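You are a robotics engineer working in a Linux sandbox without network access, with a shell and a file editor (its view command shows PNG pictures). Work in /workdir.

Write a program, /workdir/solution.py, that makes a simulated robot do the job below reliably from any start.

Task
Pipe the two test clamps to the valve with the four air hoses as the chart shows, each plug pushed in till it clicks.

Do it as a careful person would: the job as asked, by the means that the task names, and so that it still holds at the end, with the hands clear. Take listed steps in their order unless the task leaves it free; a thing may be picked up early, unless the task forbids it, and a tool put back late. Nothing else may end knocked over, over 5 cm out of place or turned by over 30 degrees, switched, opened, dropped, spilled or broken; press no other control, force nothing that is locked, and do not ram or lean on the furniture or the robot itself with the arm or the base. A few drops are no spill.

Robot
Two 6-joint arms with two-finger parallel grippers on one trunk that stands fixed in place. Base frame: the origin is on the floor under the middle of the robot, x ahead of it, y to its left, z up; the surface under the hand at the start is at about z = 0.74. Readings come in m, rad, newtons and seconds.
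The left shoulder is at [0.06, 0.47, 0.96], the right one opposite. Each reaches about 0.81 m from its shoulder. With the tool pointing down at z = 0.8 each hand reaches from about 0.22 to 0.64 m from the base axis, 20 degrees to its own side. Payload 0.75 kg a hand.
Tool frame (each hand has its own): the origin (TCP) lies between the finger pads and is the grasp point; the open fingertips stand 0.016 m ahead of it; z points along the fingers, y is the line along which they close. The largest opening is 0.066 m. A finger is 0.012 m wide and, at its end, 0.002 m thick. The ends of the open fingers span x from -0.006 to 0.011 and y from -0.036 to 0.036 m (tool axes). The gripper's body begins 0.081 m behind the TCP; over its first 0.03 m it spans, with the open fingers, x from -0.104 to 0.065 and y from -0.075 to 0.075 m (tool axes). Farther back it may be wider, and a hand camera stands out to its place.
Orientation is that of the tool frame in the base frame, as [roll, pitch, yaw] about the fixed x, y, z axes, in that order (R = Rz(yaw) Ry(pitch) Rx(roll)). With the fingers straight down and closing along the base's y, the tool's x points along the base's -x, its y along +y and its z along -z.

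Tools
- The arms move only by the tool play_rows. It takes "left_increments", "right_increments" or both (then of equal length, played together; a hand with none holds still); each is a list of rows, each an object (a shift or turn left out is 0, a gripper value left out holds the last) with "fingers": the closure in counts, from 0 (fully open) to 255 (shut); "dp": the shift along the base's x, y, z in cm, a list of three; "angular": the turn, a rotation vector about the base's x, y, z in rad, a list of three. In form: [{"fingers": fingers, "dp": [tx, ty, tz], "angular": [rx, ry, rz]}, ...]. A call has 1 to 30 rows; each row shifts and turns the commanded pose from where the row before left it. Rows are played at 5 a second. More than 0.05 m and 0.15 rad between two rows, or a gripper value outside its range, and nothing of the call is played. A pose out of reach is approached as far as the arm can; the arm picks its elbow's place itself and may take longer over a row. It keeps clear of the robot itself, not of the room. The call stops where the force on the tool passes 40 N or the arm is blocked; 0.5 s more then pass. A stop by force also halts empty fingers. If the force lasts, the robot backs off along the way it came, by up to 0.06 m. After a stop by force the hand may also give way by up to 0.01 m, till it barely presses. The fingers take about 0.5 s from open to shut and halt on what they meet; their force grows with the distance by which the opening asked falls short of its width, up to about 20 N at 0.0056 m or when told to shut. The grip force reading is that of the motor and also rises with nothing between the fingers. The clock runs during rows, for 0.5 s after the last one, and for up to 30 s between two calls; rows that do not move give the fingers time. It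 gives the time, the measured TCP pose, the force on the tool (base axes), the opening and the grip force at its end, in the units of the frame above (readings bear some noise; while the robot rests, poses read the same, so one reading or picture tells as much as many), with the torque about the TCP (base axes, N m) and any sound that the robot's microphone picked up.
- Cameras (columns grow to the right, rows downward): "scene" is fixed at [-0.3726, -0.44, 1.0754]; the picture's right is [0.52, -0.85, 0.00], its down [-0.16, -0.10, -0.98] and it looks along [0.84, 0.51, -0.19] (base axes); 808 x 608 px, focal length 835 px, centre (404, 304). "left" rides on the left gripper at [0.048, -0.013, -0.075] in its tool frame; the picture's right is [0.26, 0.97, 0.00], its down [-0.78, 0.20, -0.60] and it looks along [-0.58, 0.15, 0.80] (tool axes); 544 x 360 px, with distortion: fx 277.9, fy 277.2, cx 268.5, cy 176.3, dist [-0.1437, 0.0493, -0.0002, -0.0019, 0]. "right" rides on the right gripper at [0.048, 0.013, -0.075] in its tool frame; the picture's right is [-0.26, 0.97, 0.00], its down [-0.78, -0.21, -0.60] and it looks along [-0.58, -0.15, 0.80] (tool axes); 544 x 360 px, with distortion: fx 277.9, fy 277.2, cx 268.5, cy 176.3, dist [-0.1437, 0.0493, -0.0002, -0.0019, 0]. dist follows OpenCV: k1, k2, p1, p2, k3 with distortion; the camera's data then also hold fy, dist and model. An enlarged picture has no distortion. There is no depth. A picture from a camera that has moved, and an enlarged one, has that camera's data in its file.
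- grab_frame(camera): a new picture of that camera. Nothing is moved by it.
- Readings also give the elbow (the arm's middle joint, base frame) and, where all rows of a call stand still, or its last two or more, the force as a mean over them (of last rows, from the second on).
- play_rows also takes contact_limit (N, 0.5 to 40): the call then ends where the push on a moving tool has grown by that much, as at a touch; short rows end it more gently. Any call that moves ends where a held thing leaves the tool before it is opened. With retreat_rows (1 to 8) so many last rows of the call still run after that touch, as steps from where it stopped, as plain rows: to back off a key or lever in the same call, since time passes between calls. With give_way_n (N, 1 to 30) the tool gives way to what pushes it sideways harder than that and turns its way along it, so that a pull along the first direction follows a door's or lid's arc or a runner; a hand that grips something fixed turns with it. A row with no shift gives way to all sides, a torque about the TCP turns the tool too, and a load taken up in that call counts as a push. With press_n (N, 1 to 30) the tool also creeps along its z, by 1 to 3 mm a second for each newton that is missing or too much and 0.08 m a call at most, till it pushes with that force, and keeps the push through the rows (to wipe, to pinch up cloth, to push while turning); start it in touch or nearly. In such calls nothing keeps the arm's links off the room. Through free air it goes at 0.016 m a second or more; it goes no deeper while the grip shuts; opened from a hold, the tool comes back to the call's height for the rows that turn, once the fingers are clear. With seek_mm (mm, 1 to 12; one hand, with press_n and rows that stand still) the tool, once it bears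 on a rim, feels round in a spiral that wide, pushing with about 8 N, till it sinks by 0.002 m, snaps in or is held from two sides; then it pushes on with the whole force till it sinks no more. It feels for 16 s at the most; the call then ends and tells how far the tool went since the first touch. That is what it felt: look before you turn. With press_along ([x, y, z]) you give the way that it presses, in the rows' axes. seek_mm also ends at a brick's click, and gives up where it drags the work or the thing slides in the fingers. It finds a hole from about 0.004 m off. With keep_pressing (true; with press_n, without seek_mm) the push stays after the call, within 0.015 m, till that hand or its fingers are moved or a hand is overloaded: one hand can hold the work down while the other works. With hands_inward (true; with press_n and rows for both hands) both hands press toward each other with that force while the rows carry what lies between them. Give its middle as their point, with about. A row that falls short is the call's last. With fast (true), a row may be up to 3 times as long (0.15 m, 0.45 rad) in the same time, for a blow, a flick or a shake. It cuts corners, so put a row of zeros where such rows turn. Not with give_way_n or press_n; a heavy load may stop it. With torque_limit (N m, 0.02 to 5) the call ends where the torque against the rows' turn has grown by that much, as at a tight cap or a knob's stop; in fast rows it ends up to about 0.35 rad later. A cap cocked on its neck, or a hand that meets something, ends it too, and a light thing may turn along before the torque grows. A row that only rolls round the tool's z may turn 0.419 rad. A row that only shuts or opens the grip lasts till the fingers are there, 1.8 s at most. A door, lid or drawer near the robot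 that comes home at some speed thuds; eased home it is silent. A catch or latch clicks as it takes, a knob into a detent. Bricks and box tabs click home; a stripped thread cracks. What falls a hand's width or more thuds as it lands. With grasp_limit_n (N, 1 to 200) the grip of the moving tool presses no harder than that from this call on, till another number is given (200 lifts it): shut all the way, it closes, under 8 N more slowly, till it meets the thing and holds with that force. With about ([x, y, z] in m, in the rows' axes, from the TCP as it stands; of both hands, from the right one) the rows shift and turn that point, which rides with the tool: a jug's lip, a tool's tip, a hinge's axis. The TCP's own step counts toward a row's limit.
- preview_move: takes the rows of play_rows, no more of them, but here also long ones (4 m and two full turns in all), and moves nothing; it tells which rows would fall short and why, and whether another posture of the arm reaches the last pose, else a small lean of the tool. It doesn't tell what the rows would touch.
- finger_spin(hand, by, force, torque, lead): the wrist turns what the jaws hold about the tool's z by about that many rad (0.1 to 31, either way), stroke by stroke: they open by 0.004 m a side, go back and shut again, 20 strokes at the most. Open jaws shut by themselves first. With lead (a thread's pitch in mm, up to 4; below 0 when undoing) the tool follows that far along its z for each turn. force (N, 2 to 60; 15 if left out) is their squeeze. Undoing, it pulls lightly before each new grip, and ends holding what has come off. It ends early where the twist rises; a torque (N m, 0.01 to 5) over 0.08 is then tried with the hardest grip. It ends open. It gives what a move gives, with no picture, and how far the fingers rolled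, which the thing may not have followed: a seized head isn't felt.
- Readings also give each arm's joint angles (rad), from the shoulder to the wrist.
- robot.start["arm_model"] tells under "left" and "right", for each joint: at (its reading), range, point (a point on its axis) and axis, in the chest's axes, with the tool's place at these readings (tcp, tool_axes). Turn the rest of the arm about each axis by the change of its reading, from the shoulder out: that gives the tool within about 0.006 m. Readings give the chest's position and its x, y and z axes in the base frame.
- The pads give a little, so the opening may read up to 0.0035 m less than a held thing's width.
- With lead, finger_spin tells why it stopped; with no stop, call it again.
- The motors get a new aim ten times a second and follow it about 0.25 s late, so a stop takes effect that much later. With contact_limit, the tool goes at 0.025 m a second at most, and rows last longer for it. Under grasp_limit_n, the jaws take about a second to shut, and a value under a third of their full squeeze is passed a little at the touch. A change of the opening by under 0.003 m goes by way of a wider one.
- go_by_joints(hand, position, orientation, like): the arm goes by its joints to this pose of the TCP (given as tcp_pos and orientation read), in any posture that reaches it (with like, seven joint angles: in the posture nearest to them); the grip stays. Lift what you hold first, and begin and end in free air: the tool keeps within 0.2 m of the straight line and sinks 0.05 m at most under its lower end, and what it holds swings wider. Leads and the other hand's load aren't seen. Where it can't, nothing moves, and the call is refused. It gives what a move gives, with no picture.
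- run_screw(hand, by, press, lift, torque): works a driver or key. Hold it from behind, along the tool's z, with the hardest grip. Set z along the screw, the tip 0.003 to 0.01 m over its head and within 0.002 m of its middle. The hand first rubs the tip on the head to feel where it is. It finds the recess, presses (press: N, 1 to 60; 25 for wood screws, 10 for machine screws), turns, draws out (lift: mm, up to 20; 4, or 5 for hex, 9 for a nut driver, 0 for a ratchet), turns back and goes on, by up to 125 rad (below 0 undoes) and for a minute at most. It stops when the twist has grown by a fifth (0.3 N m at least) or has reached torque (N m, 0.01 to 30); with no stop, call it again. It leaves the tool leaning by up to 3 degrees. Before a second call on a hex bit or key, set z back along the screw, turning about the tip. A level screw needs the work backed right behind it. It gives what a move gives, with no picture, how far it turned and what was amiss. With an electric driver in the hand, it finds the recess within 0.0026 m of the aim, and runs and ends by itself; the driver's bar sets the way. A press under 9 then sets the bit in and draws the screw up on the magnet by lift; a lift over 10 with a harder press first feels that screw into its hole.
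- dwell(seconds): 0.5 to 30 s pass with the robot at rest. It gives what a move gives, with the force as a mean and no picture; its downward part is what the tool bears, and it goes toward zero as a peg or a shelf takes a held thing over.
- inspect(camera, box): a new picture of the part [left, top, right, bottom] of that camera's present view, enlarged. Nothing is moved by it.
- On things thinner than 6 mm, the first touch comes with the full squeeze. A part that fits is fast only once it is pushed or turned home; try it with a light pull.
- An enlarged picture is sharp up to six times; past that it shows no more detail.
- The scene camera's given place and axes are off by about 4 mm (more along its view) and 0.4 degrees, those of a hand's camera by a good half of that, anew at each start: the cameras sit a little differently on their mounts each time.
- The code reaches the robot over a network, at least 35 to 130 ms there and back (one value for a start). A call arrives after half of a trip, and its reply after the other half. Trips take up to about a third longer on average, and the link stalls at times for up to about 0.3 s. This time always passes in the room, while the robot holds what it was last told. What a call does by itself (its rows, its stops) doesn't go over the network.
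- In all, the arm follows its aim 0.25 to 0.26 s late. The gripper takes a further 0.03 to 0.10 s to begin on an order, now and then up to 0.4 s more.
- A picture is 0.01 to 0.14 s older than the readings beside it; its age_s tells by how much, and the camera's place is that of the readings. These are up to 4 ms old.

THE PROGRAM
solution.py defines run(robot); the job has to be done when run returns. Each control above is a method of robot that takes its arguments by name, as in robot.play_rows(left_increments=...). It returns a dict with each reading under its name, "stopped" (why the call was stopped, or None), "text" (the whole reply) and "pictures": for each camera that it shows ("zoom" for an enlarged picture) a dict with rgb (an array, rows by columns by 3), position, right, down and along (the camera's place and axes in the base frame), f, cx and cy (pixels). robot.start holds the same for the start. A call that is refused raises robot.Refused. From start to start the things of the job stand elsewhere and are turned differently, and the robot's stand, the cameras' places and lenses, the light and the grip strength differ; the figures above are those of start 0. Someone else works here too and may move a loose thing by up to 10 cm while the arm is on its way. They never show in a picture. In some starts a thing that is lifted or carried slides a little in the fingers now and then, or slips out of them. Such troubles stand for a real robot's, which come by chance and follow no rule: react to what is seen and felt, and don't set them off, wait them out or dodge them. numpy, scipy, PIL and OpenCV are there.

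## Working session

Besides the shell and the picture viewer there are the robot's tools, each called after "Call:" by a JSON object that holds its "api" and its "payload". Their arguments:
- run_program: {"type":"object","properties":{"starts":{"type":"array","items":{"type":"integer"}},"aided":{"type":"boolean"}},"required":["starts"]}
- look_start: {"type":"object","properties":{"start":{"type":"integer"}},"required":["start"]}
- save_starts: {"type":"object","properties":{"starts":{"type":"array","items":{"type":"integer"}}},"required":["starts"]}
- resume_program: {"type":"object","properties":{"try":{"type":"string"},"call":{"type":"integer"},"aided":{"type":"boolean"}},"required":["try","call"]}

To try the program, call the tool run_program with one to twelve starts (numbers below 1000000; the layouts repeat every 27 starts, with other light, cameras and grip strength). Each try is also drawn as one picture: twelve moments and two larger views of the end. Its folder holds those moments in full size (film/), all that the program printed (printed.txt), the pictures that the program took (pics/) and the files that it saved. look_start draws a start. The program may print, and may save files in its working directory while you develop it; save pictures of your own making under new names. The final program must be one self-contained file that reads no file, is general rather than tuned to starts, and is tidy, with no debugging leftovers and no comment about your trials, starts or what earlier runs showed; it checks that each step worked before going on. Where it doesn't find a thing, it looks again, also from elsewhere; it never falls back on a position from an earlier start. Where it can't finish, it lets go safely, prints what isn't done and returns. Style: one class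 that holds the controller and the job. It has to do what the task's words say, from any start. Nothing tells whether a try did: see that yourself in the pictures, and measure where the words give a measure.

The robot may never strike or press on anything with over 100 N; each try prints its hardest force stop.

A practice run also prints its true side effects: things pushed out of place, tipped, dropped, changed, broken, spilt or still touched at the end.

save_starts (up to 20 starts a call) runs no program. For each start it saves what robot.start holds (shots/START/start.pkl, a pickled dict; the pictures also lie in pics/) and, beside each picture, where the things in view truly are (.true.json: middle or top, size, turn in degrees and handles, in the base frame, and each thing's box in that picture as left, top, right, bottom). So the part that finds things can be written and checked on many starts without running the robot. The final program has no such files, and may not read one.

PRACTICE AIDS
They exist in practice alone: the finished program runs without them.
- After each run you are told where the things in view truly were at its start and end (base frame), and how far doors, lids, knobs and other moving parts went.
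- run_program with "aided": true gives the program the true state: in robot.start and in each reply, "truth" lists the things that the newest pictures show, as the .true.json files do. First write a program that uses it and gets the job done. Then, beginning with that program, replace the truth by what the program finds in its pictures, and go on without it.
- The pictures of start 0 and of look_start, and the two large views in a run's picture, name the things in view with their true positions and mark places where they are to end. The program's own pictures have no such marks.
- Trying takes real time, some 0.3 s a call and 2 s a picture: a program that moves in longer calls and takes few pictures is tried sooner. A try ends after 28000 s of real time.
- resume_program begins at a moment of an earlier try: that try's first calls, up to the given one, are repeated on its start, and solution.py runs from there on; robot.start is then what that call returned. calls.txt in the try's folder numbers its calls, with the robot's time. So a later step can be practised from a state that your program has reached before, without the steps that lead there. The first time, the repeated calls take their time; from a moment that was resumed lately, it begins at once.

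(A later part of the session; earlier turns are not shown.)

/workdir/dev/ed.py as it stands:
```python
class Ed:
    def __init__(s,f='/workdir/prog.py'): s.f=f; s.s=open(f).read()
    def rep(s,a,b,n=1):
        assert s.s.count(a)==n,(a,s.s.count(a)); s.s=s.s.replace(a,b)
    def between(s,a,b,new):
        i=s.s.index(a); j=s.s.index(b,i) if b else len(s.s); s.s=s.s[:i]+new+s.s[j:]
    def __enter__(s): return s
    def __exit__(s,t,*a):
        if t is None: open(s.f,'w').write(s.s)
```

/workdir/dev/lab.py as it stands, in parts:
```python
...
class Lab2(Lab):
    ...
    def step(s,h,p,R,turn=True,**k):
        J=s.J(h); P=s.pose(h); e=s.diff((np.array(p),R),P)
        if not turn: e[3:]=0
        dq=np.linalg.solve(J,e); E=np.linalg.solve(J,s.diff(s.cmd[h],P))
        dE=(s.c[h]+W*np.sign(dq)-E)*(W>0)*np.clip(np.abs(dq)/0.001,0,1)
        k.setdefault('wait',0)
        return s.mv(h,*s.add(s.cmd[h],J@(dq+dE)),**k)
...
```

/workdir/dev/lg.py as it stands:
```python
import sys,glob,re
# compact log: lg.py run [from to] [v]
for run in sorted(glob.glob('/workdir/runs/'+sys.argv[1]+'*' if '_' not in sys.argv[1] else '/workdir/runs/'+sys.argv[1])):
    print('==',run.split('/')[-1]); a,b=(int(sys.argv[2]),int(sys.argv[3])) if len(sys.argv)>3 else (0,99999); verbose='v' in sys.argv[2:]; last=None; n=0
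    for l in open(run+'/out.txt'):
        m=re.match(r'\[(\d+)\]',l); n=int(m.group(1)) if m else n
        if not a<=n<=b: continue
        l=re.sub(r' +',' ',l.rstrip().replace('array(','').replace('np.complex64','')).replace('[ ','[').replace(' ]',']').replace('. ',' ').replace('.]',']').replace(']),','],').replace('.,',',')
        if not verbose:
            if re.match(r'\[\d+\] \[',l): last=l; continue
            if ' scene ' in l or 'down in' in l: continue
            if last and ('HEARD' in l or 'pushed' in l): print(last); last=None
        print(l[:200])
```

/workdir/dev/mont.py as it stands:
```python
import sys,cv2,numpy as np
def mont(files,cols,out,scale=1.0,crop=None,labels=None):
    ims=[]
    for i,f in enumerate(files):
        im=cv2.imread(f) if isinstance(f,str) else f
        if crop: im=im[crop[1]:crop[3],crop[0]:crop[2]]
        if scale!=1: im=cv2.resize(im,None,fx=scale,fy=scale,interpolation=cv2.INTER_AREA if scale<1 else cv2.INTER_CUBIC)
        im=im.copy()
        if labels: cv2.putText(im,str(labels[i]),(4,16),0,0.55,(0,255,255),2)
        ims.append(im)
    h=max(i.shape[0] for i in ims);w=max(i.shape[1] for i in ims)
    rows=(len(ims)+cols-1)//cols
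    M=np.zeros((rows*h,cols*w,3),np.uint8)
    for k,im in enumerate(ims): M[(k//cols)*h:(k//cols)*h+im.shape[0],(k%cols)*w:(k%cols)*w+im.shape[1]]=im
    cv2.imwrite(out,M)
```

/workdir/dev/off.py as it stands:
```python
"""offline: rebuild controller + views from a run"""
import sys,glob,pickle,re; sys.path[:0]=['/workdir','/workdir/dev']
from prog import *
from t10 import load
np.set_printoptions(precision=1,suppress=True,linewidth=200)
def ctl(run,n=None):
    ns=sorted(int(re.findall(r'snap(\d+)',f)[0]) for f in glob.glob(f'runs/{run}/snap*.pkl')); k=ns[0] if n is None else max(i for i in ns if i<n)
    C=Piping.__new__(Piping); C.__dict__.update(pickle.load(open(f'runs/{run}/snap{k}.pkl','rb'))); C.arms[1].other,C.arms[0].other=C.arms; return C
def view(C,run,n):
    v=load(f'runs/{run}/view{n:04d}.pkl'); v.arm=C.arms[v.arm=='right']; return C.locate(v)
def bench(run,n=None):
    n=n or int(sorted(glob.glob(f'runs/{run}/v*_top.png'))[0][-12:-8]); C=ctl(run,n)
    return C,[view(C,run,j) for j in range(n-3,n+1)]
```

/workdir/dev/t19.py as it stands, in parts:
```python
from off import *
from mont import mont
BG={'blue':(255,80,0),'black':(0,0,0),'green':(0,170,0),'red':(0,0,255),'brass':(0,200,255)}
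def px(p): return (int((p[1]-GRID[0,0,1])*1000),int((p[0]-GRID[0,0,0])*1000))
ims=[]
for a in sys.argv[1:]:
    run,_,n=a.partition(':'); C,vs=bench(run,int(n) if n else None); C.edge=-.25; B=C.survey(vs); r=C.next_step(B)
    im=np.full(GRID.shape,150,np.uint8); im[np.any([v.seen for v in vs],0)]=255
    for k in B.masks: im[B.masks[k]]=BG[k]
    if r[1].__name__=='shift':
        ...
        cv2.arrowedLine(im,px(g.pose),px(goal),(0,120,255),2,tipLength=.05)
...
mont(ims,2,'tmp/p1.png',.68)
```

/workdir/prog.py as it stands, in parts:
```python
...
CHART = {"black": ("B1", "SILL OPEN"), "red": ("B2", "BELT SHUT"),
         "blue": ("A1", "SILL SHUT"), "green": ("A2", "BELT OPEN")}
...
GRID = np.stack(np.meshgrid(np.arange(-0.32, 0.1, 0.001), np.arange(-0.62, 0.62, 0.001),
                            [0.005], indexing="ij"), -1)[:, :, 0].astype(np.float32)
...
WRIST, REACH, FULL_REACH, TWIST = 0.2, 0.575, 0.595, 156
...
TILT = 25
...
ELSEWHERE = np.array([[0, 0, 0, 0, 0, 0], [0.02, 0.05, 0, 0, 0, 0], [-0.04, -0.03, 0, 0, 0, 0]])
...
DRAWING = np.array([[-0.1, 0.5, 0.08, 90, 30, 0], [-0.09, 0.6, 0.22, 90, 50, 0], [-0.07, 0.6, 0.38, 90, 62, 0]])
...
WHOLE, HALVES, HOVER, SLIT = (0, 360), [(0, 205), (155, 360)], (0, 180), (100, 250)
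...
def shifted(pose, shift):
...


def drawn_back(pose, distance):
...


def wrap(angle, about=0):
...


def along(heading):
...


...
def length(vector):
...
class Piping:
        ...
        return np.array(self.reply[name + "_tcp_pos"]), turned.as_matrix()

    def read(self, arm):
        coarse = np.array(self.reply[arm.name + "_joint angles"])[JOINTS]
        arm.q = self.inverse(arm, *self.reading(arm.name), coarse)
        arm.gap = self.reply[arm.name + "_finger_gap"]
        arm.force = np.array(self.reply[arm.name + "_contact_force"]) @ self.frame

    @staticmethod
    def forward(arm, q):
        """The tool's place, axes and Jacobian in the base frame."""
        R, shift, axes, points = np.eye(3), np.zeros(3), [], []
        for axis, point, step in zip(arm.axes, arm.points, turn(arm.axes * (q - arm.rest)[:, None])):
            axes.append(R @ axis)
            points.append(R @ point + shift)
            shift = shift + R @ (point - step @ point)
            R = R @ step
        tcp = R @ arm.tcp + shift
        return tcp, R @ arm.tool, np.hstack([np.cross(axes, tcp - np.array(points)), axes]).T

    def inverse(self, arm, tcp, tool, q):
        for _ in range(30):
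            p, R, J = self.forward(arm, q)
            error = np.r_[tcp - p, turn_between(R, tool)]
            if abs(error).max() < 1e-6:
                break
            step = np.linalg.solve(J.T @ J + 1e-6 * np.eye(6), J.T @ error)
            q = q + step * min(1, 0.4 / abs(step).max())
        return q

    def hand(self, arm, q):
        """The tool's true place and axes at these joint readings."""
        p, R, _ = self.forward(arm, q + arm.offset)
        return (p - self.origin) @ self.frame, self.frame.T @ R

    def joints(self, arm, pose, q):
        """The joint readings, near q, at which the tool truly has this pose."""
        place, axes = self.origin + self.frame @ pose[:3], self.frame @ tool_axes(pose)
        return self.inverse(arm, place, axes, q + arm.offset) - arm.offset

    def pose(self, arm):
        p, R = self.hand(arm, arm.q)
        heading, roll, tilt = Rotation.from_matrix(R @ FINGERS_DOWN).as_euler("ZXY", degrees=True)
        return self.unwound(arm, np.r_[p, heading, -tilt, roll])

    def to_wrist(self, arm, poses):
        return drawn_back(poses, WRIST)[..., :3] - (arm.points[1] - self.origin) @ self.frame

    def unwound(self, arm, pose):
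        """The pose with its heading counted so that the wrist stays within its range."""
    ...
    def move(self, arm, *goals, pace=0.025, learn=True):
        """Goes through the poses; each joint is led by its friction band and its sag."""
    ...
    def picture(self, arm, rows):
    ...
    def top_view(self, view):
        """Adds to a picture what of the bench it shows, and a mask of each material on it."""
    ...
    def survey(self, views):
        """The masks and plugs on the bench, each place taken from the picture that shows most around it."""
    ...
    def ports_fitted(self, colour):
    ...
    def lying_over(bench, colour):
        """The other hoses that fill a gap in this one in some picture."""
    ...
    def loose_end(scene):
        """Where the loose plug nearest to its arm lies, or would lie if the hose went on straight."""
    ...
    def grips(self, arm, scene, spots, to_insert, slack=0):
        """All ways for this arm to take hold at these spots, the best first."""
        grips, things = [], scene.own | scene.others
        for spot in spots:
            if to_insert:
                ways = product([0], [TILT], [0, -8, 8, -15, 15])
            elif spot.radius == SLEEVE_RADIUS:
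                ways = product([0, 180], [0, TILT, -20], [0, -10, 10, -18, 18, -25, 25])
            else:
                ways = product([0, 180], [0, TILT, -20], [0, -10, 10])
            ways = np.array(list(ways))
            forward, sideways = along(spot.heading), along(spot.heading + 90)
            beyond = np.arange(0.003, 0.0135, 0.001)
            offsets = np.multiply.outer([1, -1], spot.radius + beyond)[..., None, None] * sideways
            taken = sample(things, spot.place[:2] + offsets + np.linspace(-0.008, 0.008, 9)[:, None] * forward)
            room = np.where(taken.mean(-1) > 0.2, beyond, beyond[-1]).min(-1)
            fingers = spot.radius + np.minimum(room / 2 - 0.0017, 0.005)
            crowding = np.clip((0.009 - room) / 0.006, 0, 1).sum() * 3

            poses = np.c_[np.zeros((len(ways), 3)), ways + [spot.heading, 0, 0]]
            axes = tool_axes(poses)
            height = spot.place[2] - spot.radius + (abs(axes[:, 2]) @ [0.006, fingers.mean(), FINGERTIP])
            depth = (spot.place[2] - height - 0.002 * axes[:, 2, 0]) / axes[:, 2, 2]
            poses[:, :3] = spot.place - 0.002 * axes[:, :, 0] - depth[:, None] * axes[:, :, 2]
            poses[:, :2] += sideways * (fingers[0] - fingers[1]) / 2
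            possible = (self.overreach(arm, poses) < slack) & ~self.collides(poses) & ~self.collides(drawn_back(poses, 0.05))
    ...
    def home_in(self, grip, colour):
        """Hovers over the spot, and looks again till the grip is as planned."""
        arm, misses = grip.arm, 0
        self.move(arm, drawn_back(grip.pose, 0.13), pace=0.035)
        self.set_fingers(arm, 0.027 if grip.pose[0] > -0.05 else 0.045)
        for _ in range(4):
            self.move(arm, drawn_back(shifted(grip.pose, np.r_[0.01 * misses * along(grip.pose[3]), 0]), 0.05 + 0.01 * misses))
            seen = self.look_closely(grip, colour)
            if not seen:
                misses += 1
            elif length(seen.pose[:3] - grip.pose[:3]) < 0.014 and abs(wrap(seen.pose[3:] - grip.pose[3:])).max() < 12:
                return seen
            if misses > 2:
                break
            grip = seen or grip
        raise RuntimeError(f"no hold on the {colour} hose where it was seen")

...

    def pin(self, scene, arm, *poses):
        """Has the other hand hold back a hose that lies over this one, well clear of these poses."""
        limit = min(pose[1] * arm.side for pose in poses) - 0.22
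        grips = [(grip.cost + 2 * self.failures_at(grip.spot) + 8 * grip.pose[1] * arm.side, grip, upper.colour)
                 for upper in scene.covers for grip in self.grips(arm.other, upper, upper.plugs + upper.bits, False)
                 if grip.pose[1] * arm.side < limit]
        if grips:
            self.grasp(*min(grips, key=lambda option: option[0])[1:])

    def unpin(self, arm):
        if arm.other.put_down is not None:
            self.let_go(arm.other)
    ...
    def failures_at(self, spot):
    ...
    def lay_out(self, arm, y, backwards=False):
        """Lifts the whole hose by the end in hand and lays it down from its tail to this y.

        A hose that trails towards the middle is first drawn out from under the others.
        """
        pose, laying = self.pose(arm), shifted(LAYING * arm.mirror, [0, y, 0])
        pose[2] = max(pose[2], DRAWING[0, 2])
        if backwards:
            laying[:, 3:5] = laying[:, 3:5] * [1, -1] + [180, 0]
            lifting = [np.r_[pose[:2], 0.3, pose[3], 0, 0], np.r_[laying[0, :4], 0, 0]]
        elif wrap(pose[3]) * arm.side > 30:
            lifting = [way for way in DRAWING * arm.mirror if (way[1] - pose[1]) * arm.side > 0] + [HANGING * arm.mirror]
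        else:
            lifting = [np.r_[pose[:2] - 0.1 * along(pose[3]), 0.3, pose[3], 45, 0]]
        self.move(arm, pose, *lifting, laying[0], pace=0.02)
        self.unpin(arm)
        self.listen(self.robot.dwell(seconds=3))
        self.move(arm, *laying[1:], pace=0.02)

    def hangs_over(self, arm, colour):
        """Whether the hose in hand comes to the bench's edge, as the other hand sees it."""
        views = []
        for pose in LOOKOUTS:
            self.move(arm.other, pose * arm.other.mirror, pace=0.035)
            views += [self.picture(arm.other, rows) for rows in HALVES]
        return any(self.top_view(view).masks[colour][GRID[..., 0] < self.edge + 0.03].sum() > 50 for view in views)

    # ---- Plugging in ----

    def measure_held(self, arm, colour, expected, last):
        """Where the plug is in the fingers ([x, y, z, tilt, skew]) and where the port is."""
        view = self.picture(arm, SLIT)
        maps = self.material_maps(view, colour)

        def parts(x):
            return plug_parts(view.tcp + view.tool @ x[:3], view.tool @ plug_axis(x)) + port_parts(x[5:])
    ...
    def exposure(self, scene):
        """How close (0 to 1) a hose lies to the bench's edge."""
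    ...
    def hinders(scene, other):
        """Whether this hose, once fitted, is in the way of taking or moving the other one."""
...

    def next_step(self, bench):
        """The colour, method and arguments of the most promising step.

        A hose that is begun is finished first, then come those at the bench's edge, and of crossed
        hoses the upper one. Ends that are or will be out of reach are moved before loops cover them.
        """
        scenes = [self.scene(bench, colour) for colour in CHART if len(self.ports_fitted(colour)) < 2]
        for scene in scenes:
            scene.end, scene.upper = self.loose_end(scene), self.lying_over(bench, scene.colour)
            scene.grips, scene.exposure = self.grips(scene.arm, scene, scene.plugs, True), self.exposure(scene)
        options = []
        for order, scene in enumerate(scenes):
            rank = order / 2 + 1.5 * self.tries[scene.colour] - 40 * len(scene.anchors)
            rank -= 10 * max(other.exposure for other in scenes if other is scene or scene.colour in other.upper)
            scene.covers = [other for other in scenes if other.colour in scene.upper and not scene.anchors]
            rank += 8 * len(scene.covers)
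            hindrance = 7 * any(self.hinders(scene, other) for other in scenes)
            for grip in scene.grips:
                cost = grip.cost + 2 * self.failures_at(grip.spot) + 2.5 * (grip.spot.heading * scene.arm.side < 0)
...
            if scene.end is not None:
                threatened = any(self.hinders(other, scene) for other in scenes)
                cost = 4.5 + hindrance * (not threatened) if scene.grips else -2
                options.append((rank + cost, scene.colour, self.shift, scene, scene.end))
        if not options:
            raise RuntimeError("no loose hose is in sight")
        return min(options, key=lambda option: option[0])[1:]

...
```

View /workdir/tmp/p1.png

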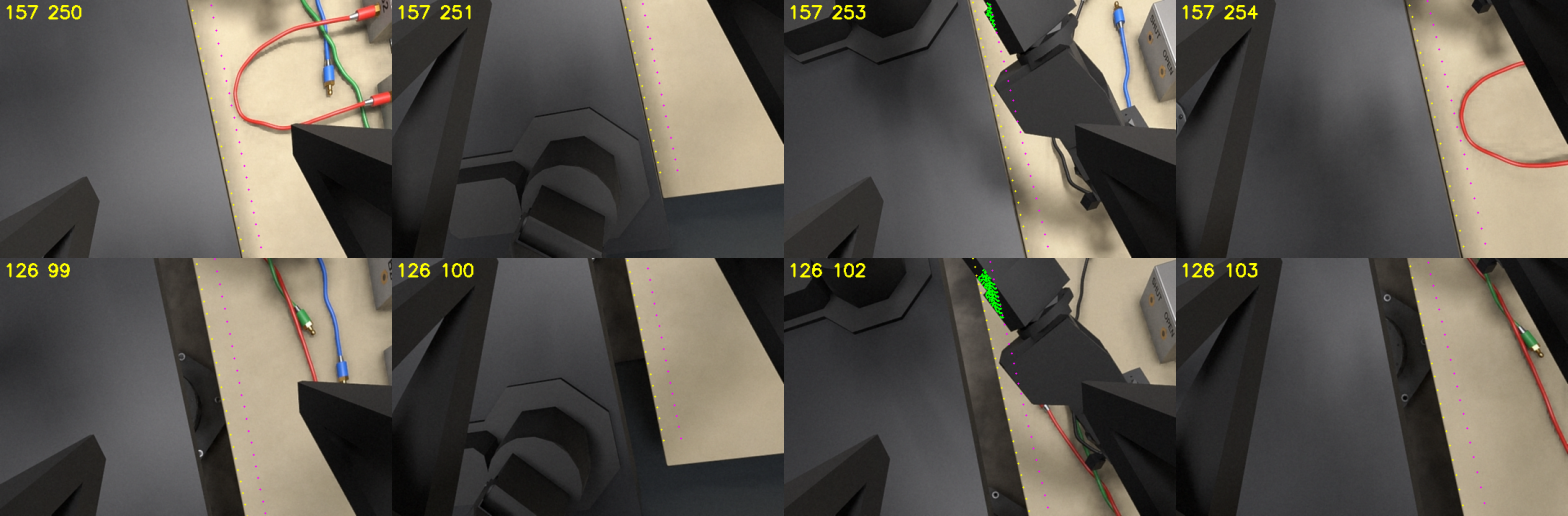

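```bash
cd /workdir; for a in "062_start201 402 452" "062_start174 239 280" "062_start120 274 308" "062_start161 363 380"; do python3 dev/lg.py $a v | cut -c1-150 | grep -v "scene [a-z]* 4\|ROUND\|down in\|under" | head -16; done;  python3 - <<'E'
import cv2,glob,sys,pickle,numpy as np
sys.path[:0]=['dev']
from mont import mont
ims=[]
for r,a,b in(('201',402,412),('174',255,280),('120',290,308),('161',363,380)):
    fs=[f for f in sorted(glob.glob(f'runs/062_start{r}/v*_near.jpg')) if a<=int(f[-13:-9])<=b][-3:-1]
    for f in fs:
        im=cv2.imread(f); cv2.putText(im,r+' '+f[-13:-9],(5,25),0,.8,(0,255,255),2); ims.append(im)
mont(ims,4,'tmp/p1.png',.72)
E
```

```text
== 062_start201
[402] ATTEMPT plug_in ['blue', 'A1']
[402] take left 0.0075 [-31.2 41.5 19.6 72 25 -15] cost 1.0
[406] scene blue 1 [] 4 | true [(-17, 59, 8, 73), (-127, -404, 8, -100)]
[406] close NONE
[408] scene blue 1 [([-17, 58], 76, 1.97)] 2 | true [(-17, 59, 8, 73), (-127, -404, 8, -100)]
[408] close NONE
[410] scene blue 1 [([-17, 56], 72, 1.94)] 0 | true [(-17, 59, 8, 73), (-127, -404, 8, -100)]
[410] close NONE
[410] RECOVER RuntimeError('no hold on the blue hose where it was seen')
[410] let go left [-49.1 37.7 80.2 72.2 25 -14.9] gap 27.0
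[420] ATTEMPT plug_in ['blue', 'A1']
[420] take left 0.0075 [-30.2 40.5 19.6 72 25 -15] cost 1.0
[424] scene blue 1 [([-19, 60], 76, 1.47)] 4 | true [(-17, 59, 8, 73), (-127, -404, 8, -100)]
[424] close NONE
[426] scene blue 1 [([-15, 61], 76, 1.84)] 3 | true [(-17, 59, 8, 73), (-127, -404, 8, -100)]
== 062_start174
[239] ATTEMPT plug_in ['blue', 'A1']
[239] take right 0.0033 [-44.4 -158.3 16.9 83.4 0 -10] cost 2.44
[244] scene green 1 [] 6 | true [(-46, -265, 9, 91), (-84, 200, 9, -70)]
[244] close [-39.6 -142.2 16.6 75.6 0 -10] open 9 cost 4.44
[246] scene green 1 [] 9 | true [(-46, -265, 9, 91), (-84, 200, 9, -70)]
[246] close [-39.4 -159.5 16.8 84.8 0 -10] open 12 cost 2.44
[248] scene green 1 [] 8 | true [(-46, -265, 9, 91), (-84, 200, 9, -70)]
[248] close [-39.9 -160 16.9 86.2 0 -10] open 13 cost 2.44
[260] taken err [0.8 0.6 3.2 0 0.4 0] gap 5.0 grip 22.1
[260] PINNED ['green']
[260] take left 0.0075 [-43.1 140.2 19.6 92 25 -15] cost 1.0
[264] scene blue 1 [([-40, 153], 96, 1.91)] 0 | true [(-67, -323, 9, -98), (-39, 152, 9, 94)]
[264] close NONE
[266] scene blue 1 [([-38, 153], 92, 2.11)] 1 | true [(-67, -323, 9, -98), (-39, 152, 9, 94)]
[266] close NONE
== 062_start120
[274] ATTEMPT plug_in ['blue', 'A1']
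[274] take right 0.0075 [-59.7 -236.7 17.1 -92 -20 0] cost 3.0
[278] scene green 1 [([-55, -229], -92, 2.5)] 0 | true [(-54, -236, 8, 88), (-83, 230, 8, -72)]
[278] close [-53 -236.2 17.1 -92.2 -20 0] open 20 cost 3.0
[290] taken err [0.9 1.6 1.8 0.6 -0.4 0.4] gap 13.4 grip 32.8
[290] PINNED ['green']
[290] take left 0.0075 [-38.4 142.5 19.6 88 25 -15] cost 1.0
[294] scene blue 1 [([-32, 155], 92, 2.07)] 2 | true [(-78, -318, 8, -100), (-32, 156, 8, 91)]
[294] close NONE
[296] scene blue 1 [([-33, 156], 92, 2.21)] 1 | true [(-78, -318, 8, -100), (-33, 156, 8, 91)]
[296] close NONE
[298] scene blue 1 [([-32, 156], 92, 2.26)] 0 | true [(-78, -318, 8, -100), (-33, 156, 8, 91)]
[298] close NONE
[298] RECOVER RuntimeError('no hold on the blue hose where it was seen')
[298] let go left [-55.6 132.6 80.5 88.1 24.8 -15.3] gap 26.7
== 062_start161
[363] ATTEMPT plug_in ['black', 'B1']
[363] take right 0.0075 [-107.2 -42.1 17 68 25 0] cost 3.0
[368] scene blue 1 [([-99, -20], -108, 2.33)] 6 | true [(-87, 437, 7, 91), (-114, -36, 8, -111)]
[368] close [-101.5 -18.5 17 76.7 25 0] open 20 cost 3.0
[370] scene blue 1 [([-101, -25], -112, 2.44)] 11 | true [(-87, 437, 7, 91), (-114, -36, 8, -111)]
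[370] close [-103 -22.5 17 64.7 25 0] open 20 cost 3.0
[372] scene blue 1 [([-100, -24], -108, 2.33)] 10 | true [(-87, 437, 7, 91), (-114, -36, 8, -111)]
[372] close [-102.6 -22.3 17 78 25 0] open 20 cost 3.0
[374] scene blue 1 [([-101, -25], -112, 2.5)] 10 | true [(-87, 437, 7, 91), (-114, -36, 8, -111)]
[374] close [-103.2 -22.8 17 65 25 0] open 20 cost 3.0
[374] RECOVER RuntimeError('no hold on the blue hose where it was seen')
[374] let go right [-106.5 -43 62.3 77.7 24.6 -0.5] gap 45.0
```

View /workdir/tmp/p1.png

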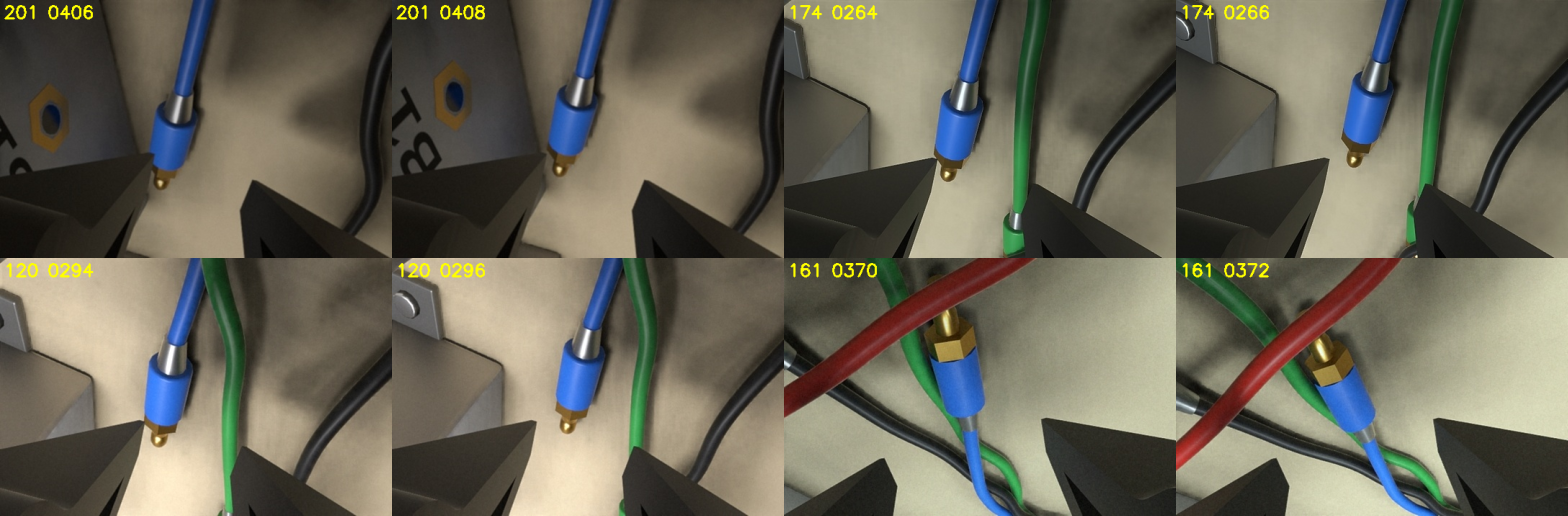

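```bash
cd /workdir/dev; cat > e60.py <<'E'
from ed import Ed
with Ed() as e:
    e.rep("LOOKOUTS = np.array([[-0.26, 0.27, 0.45, 90, -32, 0], [-0.26, 0.04, 0.44, 90, -50, 0]])",
          "LOOKOUTS = np.array([[-0.26, 0.24, 0.45, 90, -20, 0], [-0.26, 0.2, 0.45, 90, -52, 0], [-0.26, 0.04, 0.44, 90, -52, 0]])")
    e.between("    def hangs_over(self, arm, colour):","    # ---- Plugging in",'''    def hangs_over(self, arm, colour):
        """Whether the hose in hand comes to the bench's edge, as the other hand sees it past this arm."""
        views = []
        for pose, rows in zip(LOOKOUTS, (WHOLE, HOVER, HOVER)):
            self.move(arm.other, pose * arm.other.mirror, pace=0.035)
            views.append(self.top_view(self.picture(arm.other, rows)))
        hand, elbow = self.pose(arm), (self.reply[arm.name + "_elbow"] - self.origin) @ self.frame
        links = np.concatenate([np.linspace(drawn_back(hand, WRIST)[:3], end, 8) for end in (hand[:3], elbow)])
        for view in views:
            ray = GRID[view.masks[colour] & (GRID[..., 0] < self.edge + 0.03)][:, None] - view.place
            clearance = length(np.cross(ray, links - view.place)) / length(ray)
            if (clearance > 0.075 * (colour == "black")).all(1).sum() > 50:
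                return True
        return False

''')
    e.between("    def pin(self, scene, arm, *poses):","        if grips:\n",'''    def pin(self, scene, arm, *poses):
        """Has the other hand hold back a hose that lies over this one, well clear of these poses."""
        def clear(grip):
            return all((pose[1] - grip.pose[1]) * arm.side > 0.12
                       and length((drawn_back(pose, depth) - drawn_back(grip.pose, depth))[:2]) > 0.23
                       for pose in poses for depth in (WRIST / 2, WRIST))

        grips = [(grip.cost + 2 * self.failures_at(grip.spot) + 8 * grip.pose[1] * arm.side, grip, upper.colour)
                 for upper in scene.covers for grip in self.grips(arm.other, upper, upper.plugs + upper.bits, False)
                 if clear(grip)]
''')
    e.rep("lifting = [np.r_[pose[:2] - 0.1 * along(pose[3]), 0.3, pose[3], 45, 0]]",
          "lifting = [np.r_[np.clip(pose[:2] - 0.1 * along(pose[3]), -0.45, 0.45), 0.3, pose[3], 45, 0]]")
    e.rep("ways = product([0], [TILT], [0, -8, 8, -15, 15])","ways = product([0], [TILT], [0, -8, 8, -15, 15] + [-22, 22] * (slack > 0))")
    e.rep("crowding = np.clip((0.009 - room) / 0.006, 0, 1).sum() * 3","crowding = np.clip((0.009 - room) / 0.006, 0, 1).sum() * (5.5 if to_insert else 3)")
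    e.rep('''        for _ in range(4):
            self.move(arm, drawn_back(shifted(grip.pose''','''        for tolerance in (12, 12, 16, 20):
            self.move(arm, drawn_back(shifted(grip.pose''')
    e.rep("abs(wrap(seen.pose[3:] - grip.pose[3:])).max() < 12:","abs(wrap(seen.pose[3:] - grip.pose[3:])).max() < tolerance:")
    e.between("    def next_step(self, bench):","        if not options:",'''    @staticmethod
    def entrainment(scene):
        """How far the hoses that lie over this one reach beyond the end by which it is drawn out."""
        reaches = [np.percentile(GRID[upper.own][:, 1] * scene.arm.side, 95) for upper in scene.covers]
        return 0 if scene.end is None else max([0] + [reach - scene.end[1] * scene.arm.side for reach in reaches])

    def next_step(self, bench):
        """The colour, method and arguments of the most promising step.

        A hose that is begun is finished first, then come those at the bench's edge, and of crossed
        hoses the upper one. Ends that are or will be out of reach are moved before loops cover them.
        """
        scenes = [self.scene(bench, colour) for colour in CHART if len(self.ports_fitted(colour)) < 2]
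        for scene in scenes:
            scene.end, scene.upper = self.loose_end(scene), self.lying_over(bench, scene.colour)
            scene.grips, scene.exposure = self.grips(scene.arm, scene, scene.plugs, True), self.exposure(scene)
            scene.covers = [other for other in scenes if other.colour in scene.upper and not scene.anchors]
        under = [[other is scene or other.colour in scene.upper for other in scenes] for scene in scenes]
        under = np.linalg.matrix_power(under, len(scenes))
        options = []
        for order, (scene, depth) in enumerate(zip(scenes, (under & ~under.T).sum(1))):
            tries = self.tries[scene.colour]
            rank = (order + len(scene.covers)) / 2 + 1.5 * tries - 40 * len(scene.anchors)
            rank += 8 * depth + 20 * self.entrainment(scene)
            rank -= 10 * max(other.exposure for other in scenes if other is scene or scene.colour in other.upper)
            hindrance = 7 * any(self.hinders(scene, other) for other in scenes)
            for grip in scene.grips:
                cost = grip.cost + 2 * self.failures_at(grip.spot) + 2.5 * (grip.spot.heading * scene.arm.side < 0)
                options.append((rank + cost + hindrance, scene.colour, self.plug_in, grip, scene))
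            if scene.end is not None:
                threatened = any(self.hinders(other, scene) for other in scenes)
                cost = 4.5 + tries / 2 + hindrance * (not threatened) if scene.grips else -2
                options.append((rank + cost, scene.colour, self.shift, scene, scene.end))
''')
E
python3 e60.py; cd ..;  python3 dev/t19.py 061_start107:351 062_start153:38 062_start153:72 062_start153:352 062_start153:450 061_start103:38 062_start134:87 062_start147:154
```

```text
061_start107:351 green end [ -96.  -188.     7.5] right [ -99.9 -147.8   16.    94.2    0.     0. ] 1.0 -> [-100.  -90.   20.  115.    0.    0.]
062_start153:38 black end [-29.   95.    7.5] left [-32.9  96.6  19.   96.    0.  -18. ] 1.4 -> [-100.  130.   23.   65.    0.    0.]
062_start153:72 red plug_in [ -91.2 -295.8   17.   -84.    25.     0. ] 0.0
062_start153:352 red plug_in [ -76.4 -294.8   17.   -80.    25.     0. ] 0.0
062_start153:450 red plug_in [ -79.2 -365.8   17.   -84.    25.     0. ] 0.0
061_start103:38 black plug_in [-127.1  143.8   17.    88.    25.     0. ] 0.0
062_start134:87 blue end [ -4.  345.    7.5] left [ -3.5 346.9  16.   76.    0.    0. ] 0.0 -> [-80. 370.  20.  65.   0.   0.]
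062_start147:154 blue end [-26.  148.    7.5] left [-29.7 150.1  19.   88.    0.  -18. ] 1.4 -> [-80. 290.  23.  90.   0.   0.]
```

View /workdir/tmp/p1.png

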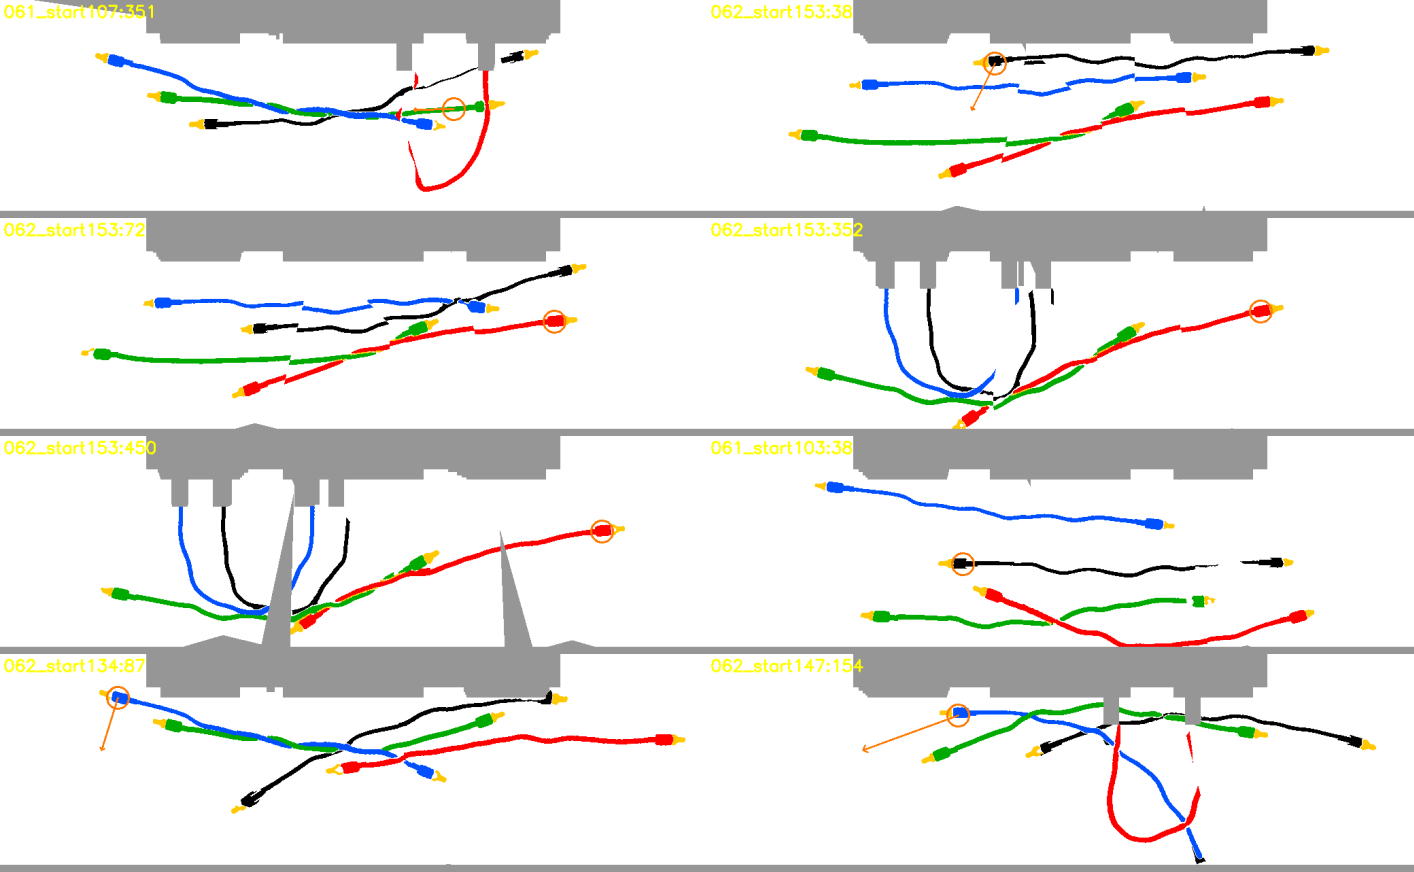

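```bash
cd /workdir; cat > dev/t29.py <<'E'
from off import *
import builtins,prog
for a in sys.argv[1:]:
    run,_,n=a.partition(':'); C,vs=bench(run,int(n)); B=C.survey(vs)
    def spy(*x,**k):
        if len(x)==1 and isinstance(x[0],list) and x[0] and isinstance(x[0][0],tuple) and len(x[0][0])==5:
            best={}
            for o in x[0]: best[o[1],o[2].__name__]=builtins.min(best.get((o[1],o[2].__name__),99),round(float(o[0]),1))
            print(a,best)
        return builtins.min(*x,**k)
    prog.min=spy; C.next_step(B)
E
python3 dev/t29.py 061_start103:38 062_start130:38 062_start157:38 062_start147:38 062_start174:38; python3 - <<'E'
import cv2,glob,sys
sys.path[:0]=['dev']
from mont import mont
ims=[]
for r,ns in(('147',(38,105,154)),('174',(38,104,182)),('120',(85,177,236)),('201',(86,152,204))):
    for n in ns:
        im=cv2.imread(f'runs/062_start{r}/v{n:04d}_top.png')[:330,250:1150]; im=im.copy(); cv2.putText(im,f'{r} {n}',(5,25),0,.8,(0,255,255),2); ims.append(im)
mont(ims,3,'tmp/p1.png',.56)
E
```

```text
061_start103:38 {('black', 'plug_in'): 0.0, ('black', 'shift'): 4.5, ('red', 'plug_in'): 1.0, ('red', 'shift'): 2.0, ('blue', 'plug_in'): 3.5, ('blue', 'shift'): 5.5, ('green', 'shift'): 0.9}
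062_start130:38 {('black', 'plug_in'): 0.0, ('black', 'shift'): 4.5, ('red', 'plug_in'): 1.0, ('red', 'shift'): 2.0, ('blue', 'plug_in'): 3.5, ('blue', 'shift'): 5.5, ('green', 'shift'): 0.7}
062_start157:38 {('black', 'plug_in'): 0.0, ('black', 'shift'): 4.5, ('red', 'plug_in'): 1.0, ('red', 'shift'): 2.0, ('blue', 'plug_in'): 3.5, ('blue', 'shift'): 5.5, ('green', 'shift'): 0.9}
062_start147:38 {('black', 'shift'): 1.1, ('red', 'plug_in'): -8.5, ('red', 'shift'): -5.0, ('blue', 'plug_in'): 10.1, ('blue', 'shift'): 6.6, ('green', 'plug_in'): 20.5, ('green', 'shift'): 16.7}
062_start174:38 {('black', 'shift'): 1.1, ('red', 'plug_in'): -8.5, ('red', 'shift'): -5.0, ('blue', 'plug_in'): 3.1, ('blue', 'shift'): 6.6, ('green', 'plug_in'): 20.5, ('green', 'shift'): 16.7}
```

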